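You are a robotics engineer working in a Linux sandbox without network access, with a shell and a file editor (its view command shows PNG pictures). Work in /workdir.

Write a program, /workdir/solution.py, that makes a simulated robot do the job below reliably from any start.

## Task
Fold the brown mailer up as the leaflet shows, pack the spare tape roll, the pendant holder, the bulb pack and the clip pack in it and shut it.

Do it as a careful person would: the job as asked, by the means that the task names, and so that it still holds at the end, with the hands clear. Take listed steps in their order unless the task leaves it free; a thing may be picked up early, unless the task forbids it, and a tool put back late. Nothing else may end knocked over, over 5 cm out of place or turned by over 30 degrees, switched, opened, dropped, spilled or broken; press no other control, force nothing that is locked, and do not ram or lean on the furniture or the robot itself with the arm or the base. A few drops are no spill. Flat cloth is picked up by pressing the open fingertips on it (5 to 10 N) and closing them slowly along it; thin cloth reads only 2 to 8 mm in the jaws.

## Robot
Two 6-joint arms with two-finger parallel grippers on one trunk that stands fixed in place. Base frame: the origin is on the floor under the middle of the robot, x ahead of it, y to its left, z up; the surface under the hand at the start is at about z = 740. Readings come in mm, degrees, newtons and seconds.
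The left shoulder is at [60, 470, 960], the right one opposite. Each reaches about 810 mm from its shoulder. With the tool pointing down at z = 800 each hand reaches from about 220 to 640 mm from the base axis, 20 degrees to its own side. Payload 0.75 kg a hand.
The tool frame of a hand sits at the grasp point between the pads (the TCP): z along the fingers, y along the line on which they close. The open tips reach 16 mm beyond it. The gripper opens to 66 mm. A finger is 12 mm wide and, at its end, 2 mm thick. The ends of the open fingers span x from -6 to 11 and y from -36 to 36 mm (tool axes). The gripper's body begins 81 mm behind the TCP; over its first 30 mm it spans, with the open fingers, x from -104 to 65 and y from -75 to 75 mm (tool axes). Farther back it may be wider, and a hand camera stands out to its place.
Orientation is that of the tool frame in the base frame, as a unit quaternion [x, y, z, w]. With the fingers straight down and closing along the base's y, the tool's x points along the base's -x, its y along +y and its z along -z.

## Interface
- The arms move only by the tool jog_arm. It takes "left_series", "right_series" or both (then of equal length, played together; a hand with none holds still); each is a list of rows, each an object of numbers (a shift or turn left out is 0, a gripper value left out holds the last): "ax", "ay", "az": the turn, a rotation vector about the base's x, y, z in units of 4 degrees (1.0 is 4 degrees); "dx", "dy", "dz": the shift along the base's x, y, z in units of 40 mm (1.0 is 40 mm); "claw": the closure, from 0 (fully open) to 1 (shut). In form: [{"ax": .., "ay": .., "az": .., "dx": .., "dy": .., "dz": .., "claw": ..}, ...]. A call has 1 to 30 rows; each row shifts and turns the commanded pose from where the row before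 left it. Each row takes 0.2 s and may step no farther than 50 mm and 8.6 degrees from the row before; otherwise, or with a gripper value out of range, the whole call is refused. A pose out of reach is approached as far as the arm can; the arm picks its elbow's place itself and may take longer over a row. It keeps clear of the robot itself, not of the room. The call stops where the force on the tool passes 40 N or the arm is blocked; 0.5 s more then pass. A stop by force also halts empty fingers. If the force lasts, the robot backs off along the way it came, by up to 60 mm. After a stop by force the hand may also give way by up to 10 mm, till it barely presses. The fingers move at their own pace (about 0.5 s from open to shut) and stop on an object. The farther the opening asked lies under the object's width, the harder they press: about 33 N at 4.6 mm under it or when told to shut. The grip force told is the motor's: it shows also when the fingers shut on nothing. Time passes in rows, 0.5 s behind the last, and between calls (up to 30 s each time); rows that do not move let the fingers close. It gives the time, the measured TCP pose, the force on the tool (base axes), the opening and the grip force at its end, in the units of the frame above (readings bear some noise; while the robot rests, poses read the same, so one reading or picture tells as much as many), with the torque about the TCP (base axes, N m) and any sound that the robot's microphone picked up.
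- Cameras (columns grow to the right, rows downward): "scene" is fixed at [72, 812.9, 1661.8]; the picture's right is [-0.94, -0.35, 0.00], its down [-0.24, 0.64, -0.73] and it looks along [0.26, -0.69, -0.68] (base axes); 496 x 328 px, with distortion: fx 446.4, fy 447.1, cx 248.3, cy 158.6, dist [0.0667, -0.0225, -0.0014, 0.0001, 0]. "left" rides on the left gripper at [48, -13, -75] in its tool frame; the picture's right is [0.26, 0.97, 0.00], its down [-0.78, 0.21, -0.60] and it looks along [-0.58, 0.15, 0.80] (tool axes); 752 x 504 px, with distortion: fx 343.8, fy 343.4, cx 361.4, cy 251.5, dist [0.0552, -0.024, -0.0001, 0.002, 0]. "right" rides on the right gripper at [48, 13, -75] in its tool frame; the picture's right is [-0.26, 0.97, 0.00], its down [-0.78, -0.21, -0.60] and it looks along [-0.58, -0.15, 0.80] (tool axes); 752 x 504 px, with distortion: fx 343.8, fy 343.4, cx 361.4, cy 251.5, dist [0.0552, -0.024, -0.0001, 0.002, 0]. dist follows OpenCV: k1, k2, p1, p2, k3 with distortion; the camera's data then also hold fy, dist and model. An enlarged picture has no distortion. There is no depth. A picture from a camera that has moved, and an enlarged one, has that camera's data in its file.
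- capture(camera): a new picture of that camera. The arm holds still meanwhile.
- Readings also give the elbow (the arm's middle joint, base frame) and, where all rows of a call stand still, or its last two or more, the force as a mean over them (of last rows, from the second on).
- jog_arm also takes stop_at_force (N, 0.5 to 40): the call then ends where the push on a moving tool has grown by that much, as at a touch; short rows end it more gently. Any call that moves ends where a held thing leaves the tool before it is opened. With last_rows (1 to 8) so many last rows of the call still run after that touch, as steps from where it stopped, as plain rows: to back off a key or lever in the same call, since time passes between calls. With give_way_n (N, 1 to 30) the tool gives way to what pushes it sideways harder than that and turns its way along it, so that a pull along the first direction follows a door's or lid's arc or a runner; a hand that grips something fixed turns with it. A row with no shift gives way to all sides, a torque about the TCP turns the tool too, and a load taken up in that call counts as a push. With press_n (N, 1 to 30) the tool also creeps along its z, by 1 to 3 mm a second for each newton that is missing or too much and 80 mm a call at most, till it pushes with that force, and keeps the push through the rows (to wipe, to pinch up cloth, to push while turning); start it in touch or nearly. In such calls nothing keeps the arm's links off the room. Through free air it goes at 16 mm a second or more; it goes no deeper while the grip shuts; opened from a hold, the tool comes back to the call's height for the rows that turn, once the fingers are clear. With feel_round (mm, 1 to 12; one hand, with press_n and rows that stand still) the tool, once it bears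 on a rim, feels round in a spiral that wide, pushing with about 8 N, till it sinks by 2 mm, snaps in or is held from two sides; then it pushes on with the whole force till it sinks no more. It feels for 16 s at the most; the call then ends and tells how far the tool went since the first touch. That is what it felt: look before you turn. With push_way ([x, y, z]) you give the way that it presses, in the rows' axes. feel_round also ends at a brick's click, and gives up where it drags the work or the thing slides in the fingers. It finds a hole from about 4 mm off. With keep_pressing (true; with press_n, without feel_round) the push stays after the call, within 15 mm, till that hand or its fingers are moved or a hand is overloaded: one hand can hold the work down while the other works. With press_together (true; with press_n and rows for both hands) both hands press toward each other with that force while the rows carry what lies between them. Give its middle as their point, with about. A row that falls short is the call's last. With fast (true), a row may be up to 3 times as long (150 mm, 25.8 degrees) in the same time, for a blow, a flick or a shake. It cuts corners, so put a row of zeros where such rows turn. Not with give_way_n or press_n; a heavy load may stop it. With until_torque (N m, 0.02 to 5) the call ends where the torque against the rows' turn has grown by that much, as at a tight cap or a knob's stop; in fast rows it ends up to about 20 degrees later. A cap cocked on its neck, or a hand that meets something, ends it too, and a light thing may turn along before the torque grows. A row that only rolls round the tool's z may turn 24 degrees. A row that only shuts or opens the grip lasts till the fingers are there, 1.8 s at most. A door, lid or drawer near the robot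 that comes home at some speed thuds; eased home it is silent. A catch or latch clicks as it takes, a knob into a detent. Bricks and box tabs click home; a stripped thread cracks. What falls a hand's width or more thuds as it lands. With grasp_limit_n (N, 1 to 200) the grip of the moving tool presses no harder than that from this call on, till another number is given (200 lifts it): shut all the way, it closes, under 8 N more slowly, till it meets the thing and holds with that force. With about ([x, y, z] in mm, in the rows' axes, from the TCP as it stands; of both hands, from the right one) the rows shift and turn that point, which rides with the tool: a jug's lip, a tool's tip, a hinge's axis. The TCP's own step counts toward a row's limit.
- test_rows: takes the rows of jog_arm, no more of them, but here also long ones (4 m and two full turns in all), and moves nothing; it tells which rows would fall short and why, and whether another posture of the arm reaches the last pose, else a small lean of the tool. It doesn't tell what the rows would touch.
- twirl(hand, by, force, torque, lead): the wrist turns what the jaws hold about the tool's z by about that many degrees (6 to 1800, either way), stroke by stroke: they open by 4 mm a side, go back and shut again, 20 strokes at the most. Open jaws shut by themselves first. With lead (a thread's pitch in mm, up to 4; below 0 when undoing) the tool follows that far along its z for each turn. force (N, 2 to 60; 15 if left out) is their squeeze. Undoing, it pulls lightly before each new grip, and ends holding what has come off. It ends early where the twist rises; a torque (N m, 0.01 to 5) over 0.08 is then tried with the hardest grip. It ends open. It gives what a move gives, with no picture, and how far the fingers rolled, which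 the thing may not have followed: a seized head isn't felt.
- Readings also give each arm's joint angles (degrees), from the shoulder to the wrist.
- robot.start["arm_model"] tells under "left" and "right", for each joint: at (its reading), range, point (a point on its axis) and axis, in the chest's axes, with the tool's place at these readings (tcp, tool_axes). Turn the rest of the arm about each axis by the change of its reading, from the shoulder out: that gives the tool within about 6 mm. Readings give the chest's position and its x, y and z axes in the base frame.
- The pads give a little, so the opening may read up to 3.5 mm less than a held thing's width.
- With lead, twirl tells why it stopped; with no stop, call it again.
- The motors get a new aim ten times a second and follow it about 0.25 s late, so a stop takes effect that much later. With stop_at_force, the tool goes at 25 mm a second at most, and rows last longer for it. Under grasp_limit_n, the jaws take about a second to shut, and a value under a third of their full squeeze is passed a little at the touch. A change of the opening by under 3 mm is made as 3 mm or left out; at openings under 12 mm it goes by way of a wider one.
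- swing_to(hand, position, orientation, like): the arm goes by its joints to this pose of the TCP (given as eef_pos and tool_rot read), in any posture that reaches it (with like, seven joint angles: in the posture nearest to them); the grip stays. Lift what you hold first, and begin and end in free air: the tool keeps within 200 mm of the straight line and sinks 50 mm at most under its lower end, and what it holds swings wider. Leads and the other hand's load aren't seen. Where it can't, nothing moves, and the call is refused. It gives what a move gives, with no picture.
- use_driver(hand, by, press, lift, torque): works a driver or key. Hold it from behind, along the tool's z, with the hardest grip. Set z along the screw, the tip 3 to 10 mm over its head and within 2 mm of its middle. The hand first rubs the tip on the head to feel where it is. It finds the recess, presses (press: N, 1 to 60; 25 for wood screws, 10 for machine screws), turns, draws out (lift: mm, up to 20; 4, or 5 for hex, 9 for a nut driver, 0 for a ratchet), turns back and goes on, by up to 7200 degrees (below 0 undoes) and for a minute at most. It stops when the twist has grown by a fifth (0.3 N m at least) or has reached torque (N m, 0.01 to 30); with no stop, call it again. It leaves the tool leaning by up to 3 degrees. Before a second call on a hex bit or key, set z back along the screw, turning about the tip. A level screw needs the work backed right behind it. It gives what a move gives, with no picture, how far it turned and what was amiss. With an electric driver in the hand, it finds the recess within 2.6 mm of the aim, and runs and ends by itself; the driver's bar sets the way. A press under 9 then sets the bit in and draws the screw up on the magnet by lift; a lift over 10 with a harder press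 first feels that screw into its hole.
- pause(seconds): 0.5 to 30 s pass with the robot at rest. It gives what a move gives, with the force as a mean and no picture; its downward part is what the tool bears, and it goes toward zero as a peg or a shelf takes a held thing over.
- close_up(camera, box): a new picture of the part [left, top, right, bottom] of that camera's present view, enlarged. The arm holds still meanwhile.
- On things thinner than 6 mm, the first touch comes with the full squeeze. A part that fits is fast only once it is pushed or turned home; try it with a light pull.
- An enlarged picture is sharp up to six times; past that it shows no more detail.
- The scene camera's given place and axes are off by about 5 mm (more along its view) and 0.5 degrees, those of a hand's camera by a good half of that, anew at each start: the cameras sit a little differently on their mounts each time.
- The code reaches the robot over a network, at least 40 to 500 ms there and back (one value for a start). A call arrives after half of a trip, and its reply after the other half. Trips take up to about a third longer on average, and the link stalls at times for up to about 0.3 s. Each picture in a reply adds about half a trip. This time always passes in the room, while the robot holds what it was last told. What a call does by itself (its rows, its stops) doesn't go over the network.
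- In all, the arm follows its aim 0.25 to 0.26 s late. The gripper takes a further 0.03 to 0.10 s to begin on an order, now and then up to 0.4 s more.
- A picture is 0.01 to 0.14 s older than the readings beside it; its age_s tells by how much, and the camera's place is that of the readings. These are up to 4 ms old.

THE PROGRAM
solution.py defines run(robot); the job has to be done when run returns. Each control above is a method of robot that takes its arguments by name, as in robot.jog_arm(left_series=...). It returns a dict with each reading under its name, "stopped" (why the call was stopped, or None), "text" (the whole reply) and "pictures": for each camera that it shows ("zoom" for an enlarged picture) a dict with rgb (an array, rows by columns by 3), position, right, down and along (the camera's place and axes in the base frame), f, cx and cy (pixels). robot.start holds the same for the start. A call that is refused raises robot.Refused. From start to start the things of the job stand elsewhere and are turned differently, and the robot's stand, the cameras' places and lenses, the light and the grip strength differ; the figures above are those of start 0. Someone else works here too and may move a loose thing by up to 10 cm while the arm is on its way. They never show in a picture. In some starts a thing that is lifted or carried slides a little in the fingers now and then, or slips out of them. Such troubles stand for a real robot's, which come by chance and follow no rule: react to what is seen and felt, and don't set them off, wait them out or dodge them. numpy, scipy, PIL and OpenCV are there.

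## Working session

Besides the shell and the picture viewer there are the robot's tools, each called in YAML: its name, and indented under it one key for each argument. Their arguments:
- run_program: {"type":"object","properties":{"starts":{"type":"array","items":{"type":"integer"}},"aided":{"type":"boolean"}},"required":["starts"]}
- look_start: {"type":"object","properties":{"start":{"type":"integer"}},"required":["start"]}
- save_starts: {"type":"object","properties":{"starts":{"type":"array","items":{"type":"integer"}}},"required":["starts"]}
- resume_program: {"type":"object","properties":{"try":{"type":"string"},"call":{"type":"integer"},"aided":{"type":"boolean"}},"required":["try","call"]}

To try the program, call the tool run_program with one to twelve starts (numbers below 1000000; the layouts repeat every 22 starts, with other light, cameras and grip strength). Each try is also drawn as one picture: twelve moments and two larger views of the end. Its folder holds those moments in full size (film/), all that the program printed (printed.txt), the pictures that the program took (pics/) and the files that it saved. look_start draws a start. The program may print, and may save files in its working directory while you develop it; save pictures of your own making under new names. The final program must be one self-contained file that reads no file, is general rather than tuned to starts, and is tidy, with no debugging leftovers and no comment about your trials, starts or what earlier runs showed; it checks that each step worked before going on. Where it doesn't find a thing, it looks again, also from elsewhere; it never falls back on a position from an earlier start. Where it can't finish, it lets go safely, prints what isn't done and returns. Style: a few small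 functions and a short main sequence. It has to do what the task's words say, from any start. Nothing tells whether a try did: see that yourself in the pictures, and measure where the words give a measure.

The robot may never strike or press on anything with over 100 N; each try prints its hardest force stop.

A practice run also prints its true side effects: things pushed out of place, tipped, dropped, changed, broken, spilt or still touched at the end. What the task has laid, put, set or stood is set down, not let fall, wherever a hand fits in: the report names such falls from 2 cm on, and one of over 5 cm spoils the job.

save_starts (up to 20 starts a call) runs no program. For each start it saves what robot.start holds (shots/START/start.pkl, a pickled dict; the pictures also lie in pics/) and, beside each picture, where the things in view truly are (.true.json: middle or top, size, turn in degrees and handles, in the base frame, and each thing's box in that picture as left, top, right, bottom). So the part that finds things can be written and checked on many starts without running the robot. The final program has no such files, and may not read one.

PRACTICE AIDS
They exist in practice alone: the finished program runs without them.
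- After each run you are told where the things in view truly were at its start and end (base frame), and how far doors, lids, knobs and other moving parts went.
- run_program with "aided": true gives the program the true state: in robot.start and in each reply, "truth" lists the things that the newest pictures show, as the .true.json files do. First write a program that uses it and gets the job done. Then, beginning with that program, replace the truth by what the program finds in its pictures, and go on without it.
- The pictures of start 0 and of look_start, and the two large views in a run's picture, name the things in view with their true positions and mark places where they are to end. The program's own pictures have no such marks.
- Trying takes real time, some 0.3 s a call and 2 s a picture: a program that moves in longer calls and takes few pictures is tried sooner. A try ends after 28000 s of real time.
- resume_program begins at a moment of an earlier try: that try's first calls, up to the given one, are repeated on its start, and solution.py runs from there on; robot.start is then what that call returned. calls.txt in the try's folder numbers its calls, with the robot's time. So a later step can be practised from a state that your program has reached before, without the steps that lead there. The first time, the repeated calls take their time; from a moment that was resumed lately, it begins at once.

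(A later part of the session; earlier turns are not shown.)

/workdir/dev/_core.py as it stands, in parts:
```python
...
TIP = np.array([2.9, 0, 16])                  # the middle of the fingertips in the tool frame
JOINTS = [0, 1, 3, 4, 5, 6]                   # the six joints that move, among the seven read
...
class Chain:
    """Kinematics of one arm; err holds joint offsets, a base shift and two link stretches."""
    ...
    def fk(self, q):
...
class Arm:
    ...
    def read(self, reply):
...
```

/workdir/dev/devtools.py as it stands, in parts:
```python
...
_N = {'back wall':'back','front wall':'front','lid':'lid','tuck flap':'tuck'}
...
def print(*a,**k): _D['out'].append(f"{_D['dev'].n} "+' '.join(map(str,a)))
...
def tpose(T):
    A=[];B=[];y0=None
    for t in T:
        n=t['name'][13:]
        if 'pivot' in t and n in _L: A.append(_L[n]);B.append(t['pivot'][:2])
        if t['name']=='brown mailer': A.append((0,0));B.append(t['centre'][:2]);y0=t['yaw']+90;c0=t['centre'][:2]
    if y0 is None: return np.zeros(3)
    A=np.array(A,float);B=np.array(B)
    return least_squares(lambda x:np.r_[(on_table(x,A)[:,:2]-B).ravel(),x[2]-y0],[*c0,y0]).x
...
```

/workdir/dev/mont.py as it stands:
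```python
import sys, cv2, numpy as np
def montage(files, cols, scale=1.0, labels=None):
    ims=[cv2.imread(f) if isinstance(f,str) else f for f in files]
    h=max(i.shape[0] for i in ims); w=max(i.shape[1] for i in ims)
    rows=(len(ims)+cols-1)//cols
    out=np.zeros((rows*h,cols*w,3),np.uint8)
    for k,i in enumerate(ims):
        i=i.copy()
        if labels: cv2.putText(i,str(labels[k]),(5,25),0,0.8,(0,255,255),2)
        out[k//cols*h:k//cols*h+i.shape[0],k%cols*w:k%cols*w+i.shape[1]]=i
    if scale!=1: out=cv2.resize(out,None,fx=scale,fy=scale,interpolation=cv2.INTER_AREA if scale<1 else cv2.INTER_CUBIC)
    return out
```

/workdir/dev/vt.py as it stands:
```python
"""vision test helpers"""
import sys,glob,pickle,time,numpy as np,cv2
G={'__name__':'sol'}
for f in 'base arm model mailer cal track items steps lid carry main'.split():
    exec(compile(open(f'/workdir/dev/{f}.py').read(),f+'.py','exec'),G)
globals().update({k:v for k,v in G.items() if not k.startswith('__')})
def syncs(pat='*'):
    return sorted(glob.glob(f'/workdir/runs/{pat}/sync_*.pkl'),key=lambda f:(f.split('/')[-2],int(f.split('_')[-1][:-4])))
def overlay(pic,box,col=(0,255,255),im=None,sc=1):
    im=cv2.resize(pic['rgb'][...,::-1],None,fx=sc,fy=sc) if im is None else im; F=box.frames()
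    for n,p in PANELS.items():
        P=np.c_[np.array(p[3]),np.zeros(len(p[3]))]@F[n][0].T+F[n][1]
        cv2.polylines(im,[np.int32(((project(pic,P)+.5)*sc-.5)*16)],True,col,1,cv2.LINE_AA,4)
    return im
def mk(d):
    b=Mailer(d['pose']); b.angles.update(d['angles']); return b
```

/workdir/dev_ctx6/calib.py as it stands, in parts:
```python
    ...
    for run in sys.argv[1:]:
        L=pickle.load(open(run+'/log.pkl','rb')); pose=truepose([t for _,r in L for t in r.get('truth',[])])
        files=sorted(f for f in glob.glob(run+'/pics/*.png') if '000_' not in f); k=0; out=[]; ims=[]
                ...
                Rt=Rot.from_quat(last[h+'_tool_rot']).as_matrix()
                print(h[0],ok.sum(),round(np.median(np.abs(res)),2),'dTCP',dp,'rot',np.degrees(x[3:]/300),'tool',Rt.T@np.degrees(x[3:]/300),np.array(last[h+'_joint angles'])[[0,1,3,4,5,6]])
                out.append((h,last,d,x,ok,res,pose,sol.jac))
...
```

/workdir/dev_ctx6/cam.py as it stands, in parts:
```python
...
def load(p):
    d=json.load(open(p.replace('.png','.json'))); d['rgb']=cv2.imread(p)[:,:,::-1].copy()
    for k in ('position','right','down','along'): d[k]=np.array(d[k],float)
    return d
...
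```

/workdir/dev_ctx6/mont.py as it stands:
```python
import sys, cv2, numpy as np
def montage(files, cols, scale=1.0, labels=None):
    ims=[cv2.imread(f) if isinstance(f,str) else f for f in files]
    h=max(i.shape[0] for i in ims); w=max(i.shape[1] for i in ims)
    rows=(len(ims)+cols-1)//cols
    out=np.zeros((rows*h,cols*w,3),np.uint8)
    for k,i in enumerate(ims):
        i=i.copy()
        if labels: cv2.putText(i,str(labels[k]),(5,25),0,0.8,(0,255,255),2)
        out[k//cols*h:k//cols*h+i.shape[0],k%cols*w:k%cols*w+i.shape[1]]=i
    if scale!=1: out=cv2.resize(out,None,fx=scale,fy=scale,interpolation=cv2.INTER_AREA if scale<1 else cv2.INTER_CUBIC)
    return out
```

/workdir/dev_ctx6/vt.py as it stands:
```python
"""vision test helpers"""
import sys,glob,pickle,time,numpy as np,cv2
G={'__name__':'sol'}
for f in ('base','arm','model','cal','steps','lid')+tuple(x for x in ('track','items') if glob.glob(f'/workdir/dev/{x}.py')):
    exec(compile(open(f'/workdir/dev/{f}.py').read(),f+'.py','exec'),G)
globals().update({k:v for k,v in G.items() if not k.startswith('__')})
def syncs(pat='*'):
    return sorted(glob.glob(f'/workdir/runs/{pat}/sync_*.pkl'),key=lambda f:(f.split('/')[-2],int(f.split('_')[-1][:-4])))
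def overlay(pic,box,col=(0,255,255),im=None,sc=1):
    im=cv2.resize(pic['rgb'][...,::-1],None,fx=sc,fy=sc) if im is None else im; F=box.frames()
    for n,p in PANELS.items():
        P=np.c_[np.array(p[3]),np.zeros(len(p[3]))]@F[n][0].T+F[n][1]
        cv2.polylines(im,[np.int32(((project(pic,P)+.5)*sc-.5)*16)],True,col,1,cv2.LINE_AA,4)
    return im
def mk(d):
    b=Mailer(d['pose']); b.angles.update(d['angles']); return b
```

```bash
cd /workdir && cat > dev/lg.py <<'E'
"""lg.py RUN START a b hand [angles...]: calls with true angles, fingertip lag"""
import sys; sys.path.insert(0,'/workdir/dev')
from vt import *
exec(open('/workdir/dev/devtools.py').read().split("_D={")[0])
run=f'/workdir/runs/{sys.argv[1]}_start{sys.argv[2]}'; a,b=int(sys.argv[3]),int(sys.argv[4]); h={'l':'left','r':'right'}[sys.argv[5][0]]; names=sys.argv[6:]
ck=sorted(glob.glob(run+'/ck_*.pkl'),key=os.path.getmtime)[-1]; A=pickle.load(open(ck,'rb'))[4][h=='right']; ch=Chain.__new__(Chain); ch.__dict__.update(A['true'])
i=lambda v:str(np.round(v).astype(int).tolist()).replace(' ','')
for n,k,arg,o in pickle.load(open(run+'/log.pkl','rb')):
    if a<=n<=b and h+'_opening' in o and (h+'_series' in arg or arg.get('hand')==h or k=='pause'):
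        p,R=ch.fk(np.array(o[h+'_joint angles'])[JOINTS])[:2]; p=p+R@TIP; T=o.get('truth',[]); ang={_N[t['name'][13:]]:t['now'] for t in T if 'now' in t}; m=[t for t in T if t['name']=='brown mailer']
        w=[x for x in o['where'] if x.split(':')[0] not in('move','swing','command','grip','settle','carry')]
        print(n,w[-1] if w else '',k[:3],len(arg.get(h+'_series',[])),i(p-[0,0,740]),'lag',i(p-o['goal'][h][0]),'op',o[h+'_opening'],'F',i(o[h+'_force']),f"M{i(m[0]['centre'][:2])}{m[0]['yaw']+90:.0f}t{m[0]['tilt']}" if m else '',*[f'{x}={ang[x]:.0f}' for x in names if x in ang],(o['stopped'] or '')[11:60])
E
python3 dev/lg.py 064 0 906 1076 r lid tuck wingL wingR | grep -v "watch\|park\|retreat\|lambda"; python3 dev/lg.py 064 0 906 1076 l lid | grep "press"
```

```text
912 shut_lid:1099 jog 1 [328,-432,260] lag [-2,-2,0] op 19.5 F [4,0,2] M[383,6]0t0 lid=1 tuck=58 wingL=86 wingR=87 
913 shut_lid:1101 swi 0 [442,54,228] lag [112,484,-32] op 19.5 F [-8,-8,-1] M[382,6]0t0 lid=1 tuck=58 wingL=86 wingR=87 
914 shut_lid:1102 jog 4 [442,54,190] lag [-1,0,5] op 19.5 F [-1,-2,0] M[382,6]0t0 lid=1 tuck=58 wingL=86 wingR=87 
915 shut_lid:1103 jog 3 [444,55,191] lag [1,1,6] op 19.5 F [5,4,1] M[382,6]0t0 lid=1 tuck=58 wingL=86 wingR=87 
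916 shut_lid:1103 jog 3 [444,56,190] lag [0,2,4] op 19.5 F [-1,-2,0] M[382,6]0t0 lid=1 tuck=58 wingL=86 wingR=87 
917 shut_lid:1103 jog 3 [444,54,186] lag [0,0,1] op 19.5 F [-3,-5,-2] M[382,6]0t0 lid=1 tuck=58 wingL=86 wingR=87 
918 shut_lid:1104 jog 17 [353,53,133] lag [2,-1,4] op 19.5 F [2,2,5] M[382,6]0t0 lid=46 tuck=61 wingL=88 wingR=88 
919 shut_lid:1105 jog 3 [352,53,121] lag [5,-1,4] op 55.9 F [2,2,3] M[382,6]0t0 lid=45 tuck=74 wingL=88 wingR=88 
920 shut_lid:1106 jog 6 [385,39,102] lag [32,-16,6] op 39.1 F [0,2,4] M[382,6]0t0 lid=36 tuck=136 wingL=87 wingR=87 
921 shut_lid:1107 jog 5 [387,35,86] lag [42,-19,13] op 41.8 F [6,4,5] M[382,6]0t0 lid=40 tuck=83 wingL=88 wingR=87 
922 shut_lid:1110 jog 12 [385,37,107] lag [59,-18,49] op 59.0 F [3,3,4] M[378,5]0t0 lid=19 tuck=67 wingL=86 wingR=87 row 12 (right hand): the force on the tool passed
946 shut_lid:1099 jog 1 [328,-432,261] lag [-2,-2,1] op 20.4 F [2,0,0] M[374,2]1t0 lid=18 tuck=58 wingL=86 wingR=87 
947 shut_lid:1101 swi 0 [398,50,222] lag [68,480,-38] op 20.4 F [-6,-7,-2] M[374,2]1t0 lid=18 tuck=58 wingL=86 wingR=87 
948 shut_lid:1102 jog 4 [399,51,181] lag [0,1,2] op 20.4 F [2,4,0] M[374,2]1t0 lid=18 tuck=58 wingL=86 wingR=87 
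949 shut_lid:1103 jog 3 [400,49,182] lag [1,0,3] op 20.4 F [0,1,0] M[374,2]1t0 lid=18 tuck=58 wingL=86 wingR=87 
950 shut_lid:1103 jog 3 [401,50,182] lag [2,0,2] op 20.4 F [-3,-4,-1] M[374,2]1t0 lid=18 tuck=58 wingL=86 wingR=87 
951 shut_lid:1103 jog 3 [399,50,180] lag [0,0,1] op 20.4 F [-1,-1,-1] M[374,2]1t0 lid=18 tuck=58 wingL=86 wingR=87 
952 shut_lid:1103 jog 3 [398,48,178] lag [0,-2,-2] op 20.4 F [-1,-1,-2] M[374,2]1t0 lid=18 tuck=58 wingL=86 wingR=87 
953 shut_lid:1104 jog 12 [347,48,133] lag [4,-1,3] op 20.4 F [2,1,5] M[374,2]1t0 lid=45 tuck=72 wingL=88 wingR=88 
954 shut_lid:1105 jog 3 [342,48,119] lag [4,-1,2] op 55.4 F [3,2,4] M[374,2]1t0 lid=44 tuck=77 wingL=88 wingR=88 
955 shut_lid:1106 jog 6 [372,35,100] lag [28,-14,4] op 37.8 F [1,3,3] M[374,2]1t0 lid=38 tuck=139 wingL=87 wingR=87 
956 shut_lid:1107 jog 5 [370,33,84] lag [35,-16,10] op 42.0 F [2,0,8] M[373,2]1t0 lid=46 tuck=127 wingL=88 wingR=88 
957 shut_lid:1110 jog 12 [374,37,107] lag [57,-12,48] op 59.6 F [14,-13,33] M[370,2]1t0 lid=21 tuck=101 wingL=86 wingR=87 
958 lift:758 jog 6 [353,28,115] lag [36,-21,-15] op 59.2 F [15,-4,-10] M[336,-6]-11t3 lid=15 tuck=109 wingL=86 wingR=87 
1005 shut_lid:1099 jog 1 [328,-432,260] lag [-2,-2,0] op 19.5 F [7,0,1] M[377,2]0t0 lid=12 tuck=61 wingL=86 
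1006 shut_lid:1101 swi 0 [414,51,225] lag [84,481,-35] op 19.5 F [-7,-8,0] M[377,2]0t0 lid=12 tuck=61 wingL=86 
1007 shut_lid:1102 jog 4 [414,50,186] lag [-1,0,3] op 19.5 F [-2,-1,-1] M[377,2]0t0 lid=12 tuck=61 wingL=86 
1008 shut_lid:1103 jog 3 [414,51,184] lag [-1,1,2] op 19.5 F [-2,-2,-2] M[377,2]0t0 lid=12 tuck=61 wingL=86 
1009 shut_lid:1103 jog 3 [415,51,186] lag [0,1,3] op 19.5 F [-4,-3,-2] M[377,2]0t0 lid=12 tuck=61 wingL=86 
1010 shut_lid:1103 jog 3 [415,50,184] lag [0,0,2] op 19.5 F [-5,-5,-2] M[377,2]0t0 lid=12 tuck=61 wingL=86 
1011 shut_lid:1103 jog 3 [415,50,185] lag [0,0,2] op 19.5 F [-3,-3,-1] M[377,2]0t0 lid=12 tuck=61 wingL=86 
1012 shut_lid:1104 jog 12 [354,49,137] lag [6,-1,6] op 19.7 F [2,2,4] M[377,2]0t0 lid=42 tuck=79 wingL=88 
1013 shut_lid:1105 jog 3 [350,49,122] lag [6,-2,4] op 54.8 F [2,2,5] M[377,2]0t0 lid=41 tuck=81 wingL=88 
1014 shut_lid:1106 jog 6 [378,37,99] lag [29,-14,0] op 38.0 F [2,5,4] M[377,2]0t0 lid=38 tuck=139 wingL=88 
1015 shut_lid:1107 jog 5 [374,35,87] lag [34,-15,12] op 41.4 F [2,2,7] M[377,2]0t0 lid=45 tuck=130 wingL=88 
1016 shut_lid:1110 jog 12 [375,39,104] lag [53,-11,43] op 60.3 F [14,-9,26] M[376,3]-1t0 lid=28 tuck=110 wingL=86 
1017 lift:758 jog 6 [327,48,132] lag [5,-2,2] op 56.5 F [-3,-4,-1] M[348,-3]-12t0 lid=39 tuck=79 wingL=87 row 6 (right hand): the held thing left the tool;
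1018 lift:758 swi 0 [327,50,132] lag [6,-1,2] op 56.5 F [4,4,2] M[348,-3]-12t0 lid=38 tuck=79 wingL=87 
1062 shut_lid:1099 jog 1 [327,-432,261] lag [-3,-2,1] op 20.2 F [1,0,-1] M[375,1]0t0 lid=21 tuck=79 wingL=86 wingR=87 
1063 shut_lid:1101 swi 0 [388,49,216] lag [58,479,-44] op 20.2 F [-7,-7,-1] M[375,1]0t0 lid=21 tuck=79 wingL=86 wingR=87 
1064 shut_lid:1102 jog 4 [389,50,177] lag [1,1,3] op 20.2 F [2,3,1] M[375,1]0t0 lid=21 tuck=79 wingL=86 wingR=87 
1065 shut_lid:1103 jog 3 [388,48,175] lag [0,-1,1] op 20.2 F [-5,-5,-1] M[375,1]0t0 lid=21 tuck=79 wingL=86 wingR=87 
1066 shut_lid:1103 jog 3 [389,50,177] lag [1,1,3] op 20.2 F [2,3,1] M[375,1]0t0 lid=21 tuck=79 wingL=86 wingR=87 
1067 shut_lid:1103 jog 3 [388,48,174] lag [0,-1,0] op 20.2 F [0,1,1] M[375,1]0t0 lid=21 tuck=79 wingL=86 wingR=87 
1068 shut_lid:1104 jog 12 [348,48,130] lag [5,-1,5] op 20.2 F [1,3,5] M[375,1]0t0 lid=47 tuck=82 wingL=88 wingR=88 
1069 shut_lid:1105 jog 3 [350,48,111] lag [8,-1,2] op 50.4 F [2,4,0] M[375,1]0t0 lid=45 tuck=99 wingL=88 wingR=88 
1070 shut_lid:1106 jog 5 [362,42,99] lag [17,-7,3] op 37.0 F [0,4,5] M[374,1]0t0 lid=47 tuck=134 wingL=88 wingR=88 
1071 shut_lid:1107 jog 5 [357,41,80] lag [20,-9,7] op 40.9 F [0,0,6] M[374,1]0t0 lid=59 tuck=133 wingL=88 wingR=88 
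1072 shut_lid:1110 jog 12 [320,46,59] lag [2,-3,1] op 55.9 F [2,-2,16] M[374,1]0t0 lid=91 tuck=88 wingL=89 wingR=89 
1073 lift:758 jog 6 [316,51,131] lag [-3,1,1] op 56.3 F [1,3,-1] M[374,1]0t0 lid=91 tuck=89 wingL=89 
908 press:775 jog 5 [382,95,71] lag [1,0,2] op 0.0 F [-1,0,0] M[383,6]0t0 lid=1 
909 press:776 jog 3 [382,95,71] lag [1,0,2] op 0.0 F [-2,0,1] M[383,6]0t0 lid=1 
910 press:776 jog 3 [382,96,69] lag [1,1,0] op 0.0 F [2,0,-2] M[383,6]0t0 lid=1 
911 press:777 jog 3 [382,95,60] lag [1,0,0] op 0.0 F [5,2,22] M[383,6]0t0 lid=1 
941 press:775 jog 5 [373,90,70] lag [2,0,1] op 0.0 F [-2,1,-1] M[374,2]1t0 lid=18 
942 press:776 jog 3 [373,89,71] lag [2,-1,2] op 0.0 F [2,-1,0] M[374,2]1t0 lid=18 
943 press:776 jog 3 [372,91,69] lag [1,1,0] op 0.0 F [-3,2,-1] M[374,2]1t0 lid=18 
944 press:776 jog 3 [371,90,69] lag [0,0,0] op 0.0 F [-2,2,-2] M[374,2]1t0 lid=18 
945 press:777 jog 3 [373,91,61] lag [2,1,1] op 0.0 F [6,-1,21] M[374,2]1t0 lid=18 
1001 press:775 jog 5 [377,88,71] lag [2,-3,2] op 0.0 F [0,0,0] M[377,2]0t0 lid=12 
1002 press:776 jog 3 [376,88,71] lag [1,-3,2] op 0.0 F [1,-1,0] M[377,2]0t0 lid=12 
1003 press:776 jog 3 [375,91,69] lag [0,0,0] op 0.0 F [0,0,0] M[377,2]0t0 lid=12 
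1004 press:777 jog 3 [375,91,60] lag [0,1,0] op 0.0 F [4,1,23] M[377,2]0t0 lid=12 
1056 press:775 jog 5 [376,91,69] lag [2,2,0] op 0.0 F [-1,1,-1] M[375,1]0t0 lid=21 
1057 press:776 jog 3 [375,90,69] lag [1,0,0] op 0.0 F [1,-1,-1] M[375,1]0t0 lid=21 
1058 press:776 jog 3 [373,90,69] lag [0,0,0] op 0.0 F [-1,1,-1] M[375,1]0t0 lid=21 
1059 press:776 jog 3 [373,90,68] lag [0,1,-1] op 0.0 F [-1,1,-2] M[375,1]0t0 lid=21 
1060 press:776 jog 3 [374,89,70] lag [0,0,0] op 0.0 F [1,-1,-1] M[375,1]0t0 lid=21 
1061 press:777 jog 3 [373,91,60] lag [0,1,0] op 0.0 F [6,1,21] M[375,1]0t0 lid=21 
```

```bash
cd /workdir && python3 dev/lg.py 064 0 860 900 r lid tuck wingR | grep "fold_wing"; python3 dev/lg.py 064 0 882 905 l lid tuck wingL | grep "fold_wing"; python3 - <<'E'
import pickle
for r,a,b in(('059',708,793),('061',709,790)):
    for n,k,arg,o in pickle.load(open(f'/workdir/runs/{r}_start13/log.pkl','rb')):
        A={t['name'][13:]:t['now'] for t in o.get('truth',[]) if 'now' in t}
        for h in('left','right'):
            if k=='jog_arm' and A.get(h+' lid wing',0)>140 and h+'_series' in arg: print(r,n,h,o[h+'_opening'],o[h+'_grasp_force'],A[h+' lid wing'],'t',o['time_s'])
E
echo; python3 dev/lg.py 064 9 484 520 l back front bearL fearL wingL lid innerL| grep "fold_ear\|lift"; python3 dev/lg.py 064 4 724 728 l
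```

```text
865 fold_wing:1041 jog 1 [328,-431,260] lag [-2,-1,0] op 7.3 F [4,0,1] M[379,3]0t0 lid=1 tuck=59 
866 fold_wing:1043 swi 0 [463,-168,141] lag [133,262,-119] op 7.3 F [-6,-2,1] M[379,2]0t0 lid=1 wingR=0 
867 fold_wing:1044 jog 15 [413,-77,107] lag [-4,7,3] op 47.5 F [-5,-5,2] M[381,2]0t0 lid=0 wingR=103 
868 fold_wing:1045 jog 4 [427,-53,106] lag [4,-3,2] op 20.8 F [-5,-7,2] M[382,4]1t0 lid=1 wingR=151 
869 fold_wing:1046 jog 3 [429,-53,105] lag [2,-2,1] op 13.2 F [-1,-2,0] M[380,3]0t0 lid=-1 wingR=162 
870 fold_wing:1048 jog 9 [412,-143,170] lag [1,-1,0] op 65.9 F [0,1,0] M[380,3]0t0 lid=-1 wingR=87 
889 fold_wing:1041 jog 1 [327,432,262] lag [-3,2,2] op 8.8 F [0,0,-2] M[381,7]0t0 lid=-1 tuck=59 
890 fold_wing:1043 swi 0 [464,169,141] lag [134,-261,-119] op 8.8 F [-7,3,1] M[381,7]0t0 lid=-1 wingL=1 
891 fold_wing:1044 jog 15 [414,77,107] lag [-5,-8,3] op 47.0 F [-5,5,2] M[383,7]0t1 lid=0 wingL=106 
892 fold_wing:1045 jog 4 [428,54,106] lag [4,3,2] op 20.6 F [-6,7,2] M[384,6]-1t1 lid=2 tuck=58 wingL=153 
893 fold_wing:1046 jog 3 [429,53,104] lag [1,2,0] op 12.8 F [-1,1,0] M[382,6]0t0 lid=1 tuck=58 wingL=165 
894 fold_wing:1048 jog 9 [413,143,171] lag [1,0,1] op 65.9 F [2,-1,-1] M[383,6]0t0 lid=1 wingL=86 
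059 728 left 22.6 0.6 149.3 t 1061.9
059 730 left 6.1 26.7 172.0 t 1063.7
059 738 right 22.2 0.9 154.1 t 1074.9
059 740 right 7.6 10.5 172.0 t 1076.5
061 764 left 22.0 0.8 151.8 t 1120.1
061 766 left 6.3 26.7 172.0 t 1121.7
061 774 right 20.1 0.9 156.3 t 1132.8
061 776 right 7.2 15.6 172.0 t 1134.5

488 fold_ear:911 jog 1 [327,432,261] lag [-3,2,1] op 0.0 F [1,0,-1] M[365,6]-5t0 back=90 front=97 fearL=-44 lid=0 
489 fold_ear:913 swi 0 [494,162,69] lag [164,-268,-191] op 0.0 F [-7,3,2] M[365,6]-5t0 back=90 front=97 bearL=-45 wingL=1 lid=0 innerL=10 
490 fold_ear:914 jog 6 [476,122,19] lag [6,3,2] op 0.0 F [4,1,-1] M[365,5]-5t0 back=92 front=97 bearL=-41 wingL=1 lid=0 innerL=10 
491 fold_ear:916 jog 3 [442,129,18] lag [1,-1,0] op 0.0 F [6,-3,-5] M[364,5]-5t0 back=97 front=97 bearL=-2 wingL=1 lid=0 innerL=10 
492 fold_ear:916 jog 1 [431,130,18] lag [-1,0,0] op 0.0 F [7,-2,-4] M[364,5]-5t0 back=97 front=97 bearL=12 wingL=1 lid=0 innerL=10 
493 fold_ear:916 jog 1 [424,130,20] lag [3,1,2] op 0.0 F [8,-2,-4] M[364,5]-5t0 back=97 front=97 bearL=19 wingL=1 lid=0 innerL=10 
494 fold_ear:916 jog 1 [414,126,20] lag [2,1,2] op 0.0 F [8,-1,-5] M[360,6]-2t0 back=95 front=97 bearL=26 wingL=1 lid=0 innerL=10 
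495 fold_ear:916 jog 1 [403,119,19] lag [0,0,1] op 0.0 F [8,-1,-5] M[358,6]-2t0 back=93 front=97 bearL=47 wingL=1 lid=0 innerL=10 
496 fold_ear:916 jog 1 [401,113,19] lag [3,3,1] op 0.0 F [7,3,-5] M[358,6]-2t0 back=93 front=97 bearL=58 fearL=-44 wingL=4 innerL=10 
497 fold_ear:916 jog 1 [400,107,19] lag [6,6,0] op 0.0 F [8,7,-4] M[359,5]-2t0 back=93 front=97 bearL=69 fearL=-44 wingL=10 innerL=10 
498 fold_ear:916 jog 1 [392,91,18] lag [0,-1,0] op 0.0 F [5,0,-5] M[361,3]-4t0 back=89 front=97 bearL=97 fearL=-44 wingL=47 innerL=10 
499 fold_ear:916 jog 1 [394,82,20] lag [1,0,2] op 0.0 F [4,2,0] M[361,3]-4t0 back=86 front=97 bearL=114 fearL=-44 wingL=60 innerL=10 
500 fold_ear:916 jog 1 [400,71,22] lag [4,0,3] op 0.0 F [-5,6,5] M[361,3]-4t0 back=83 front=97 bearL=135 fearL=-44 wingL=75 innerL=10 
501 fold_ear:916 jog 1 [406,64,22] lag [4,1,3] op 0.0 F [-5,6,5] M[361,3]-4t0 back=82 front=97 bearL=153 fearL=-44 wingL=85 lid=-2 
502 fold_ear:916 jog 1 [414,57,22] lag [4,1,4] op 0.0 F [-6,6,5] M[361,3]-4t0 back=82 front=97 bearL=171 fearL=-44 wingL=96 lid=-7 
503 fold_ear:917 jog 11 [400,158,18] lag [0,0,-1] op 0.0 F [1,0,-1] M[361,3]-4t0 back=88 front=97 bearL=88 fearL=-44 wingL=48 innerL=10 
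504 lift:758 jog 5 [399,158,58] lag [-1,0,-2] op 0.0 F [0,0,-2] M[361,3]-4t0 back=88 front=97 bearL=88 wingL=48 innerL=10 
505 fold_ear:911 jog 1 [399,158,58] lag [-1,0,-2] op 0.0 F [0,0,-2] M[361,3]-4t0 back=88 front=97 bearL=88 wingL=48 innerL=10 
506 fold_ear:913 swi 0 [274,180,75] lag [-126,22,15] op 0.0 F [4,-2,-4] M[361,3]-4t0 back=88 front=97 bearL=88 fearL=-44 lid=-1 innerL=10 
507 fold_ear:914 jog 6 [281,138,22] lag [-8,4,0] op 0.0 F [-10,12,7] M[363,1]-5t0 back=88 front=93 bearL=88 fearL=-38 innerL=10 
508 fold_ear:916 jog 3 [322,144,18] lag [3,4,-1] op 0.0 F [-4,8,4] M[365,-2]-6t0 back=88 front=93 bearL=88 fearL=5 lid=-1 innerL=10 
509 fold_ear:916 jog 1 [329,142,17] lag [2,2,0] op 0.0 F [5,-2,-4] M[365,-2]-6t0 back=88 front=93 bearL=88 fearL=13 lid=-1 innerL=10 
510 fold_ear:916 jog 1 [336,138,16] lag [1,1,-1] op 0.0 F [5,-2,-5] M[365,-2]-6t0 back=88 front=93 bearL=88 fearL=22 lid=-1 innerL=10 
511 fold_ear:916 jog 1 [344,134,16] lag [0,0,0] op 0.0 F [3,-1,-5] M[365,-2]-6t0 back=88 front=93 bearL=88 fearL=32 lid=-1 innerL=10 
512 fold_ear:916 jog 1 [351,128,16] lag [1,0,2] op 0.0 F [4,0,-4] M[365,-2]-6t0 back=88 front=93 bearL=88 fearL=42 lid=-1 innerL=10 
513 fold_ear:916 jog 1 [355,120,15] lag [-1,-1,1] op 0.0 F [-4,3,2] M[365,-2]-6t0 back=88 front=93 bearL=88 fearL=53 wingL=48 innerL=10 
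514 fold_ear:916 jog 1 [358,112,14] lag [-2,-2,1] op 0.0 F [-4,4,3] M[365,-2]-6t0 back=88 front=93 bearL=88 fearL=65 wingL=48 innerL=10 
515 fold_ear:916 jog 1 [359,102,14] lag [-2,-3,1] op 0.0 F [-5,4,2] M[365,-2]-6t0 back=88 front=92 bearL=88 fearL=77 wingL=48 innerL=10 
516 fold_ear:916 jog 1 [359,94,15] lag [-3,-3,2] op 0.0 F [-3,4,4] M[365,-2]-6t0 back=88 front=92 bearL=88 fearL=90 wingL=48 innerL=10 
517 fold_ear:916 jog 1 [356,84,14] lag [-4,-4,1] op 0.0 F [-3,4,3] M[365,-2]-6t0 back=88 front=92 bearL=88 fearL=109 wingL=48 innerL=10 
518 fold_ear:916 jog 1 [353,75,15] lag [-4,-5,2] op 0.0 F [-2,4,3] M[365,-2]-6t0 back=88 front=91 bearL=88 fearL=126 wingL=48 innerL=10 
519 fold_ear:916 jog 1 [346,67,14] lag [-5,-6,0] op 0.0 F [0,2,-2] M[365,-2]-6t0 back=88 front=90 bearL=88 fearL=142 wingL=48 innerL=10 
520 fold_ear:917 jog 8 [364,161,13] lag [-1,0,0] op 0.0 F [0,1,-1] M[365,-2]-6t0 back=88 front=90 bearL=88 fearL=73 lid=-1 innerL=9 
724 take:1154 jog 3 [361,467,34] lag [1,0,0] op 65.7 F [1,-1,0] M[375,-3]0t0 
725 take:1155 jog 5 [366,481,5] lag [-2,1,-1] op 65.7 F [-2,1,0] M[375,-3]0t0 
726 take:1156 jog 1 [368,481,6] lag [0,1,0] op 48.2 F [-2,1,2] M[375,-3]0t0 
727 take:1157 jog 3 [368,480,17] lag [0,0,-1] op 48.2 F [-1,0,0] M[375,-3]0t0 
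728 pack_item:1205 jog 14 [343,279,22] lag [0,62,-4] op 48.2 F [-4,4,1] M[375,-3]0t0 
```

```bash
cd /workdir && cat > dev/ti2.py <<'E'
import sys; sys.path.insert(0,'/workdir/dev')
from vt import *
from mont import montage
np.set_printoptions(precision=1,suppress=True)
ims=[];L=[]
for a in sys.argv[2:]:
    s,*ns=a.split(':')
    for n,name,pic,p,t in pickle.load(open(f'/workdir/runs/{sys.argv[1]}_start{s}/items.pkl','rb')):
        if str(n) in ns and f'{s}:{n}' not in L:
            im=pic['rgb'][...,::-1].copy(); ims.append(im); L.append(f'{s}:{n}')
cv2.imwrite('/workdir/v/a.png',montage(ims,3,0.6,L))
E
grep "item" runs/064_start4/dev.txt | awk '$1>760 && $1<770'; python3 dev/ti2.py 064 4:767 0:51:59:67:75:723
```

```text
763 item tape roll [346.2 278.5  -5. ] e [-1.8  0.5 -0. ]
767 item tape roll None e [348.0, 278.0, 748.0]
```

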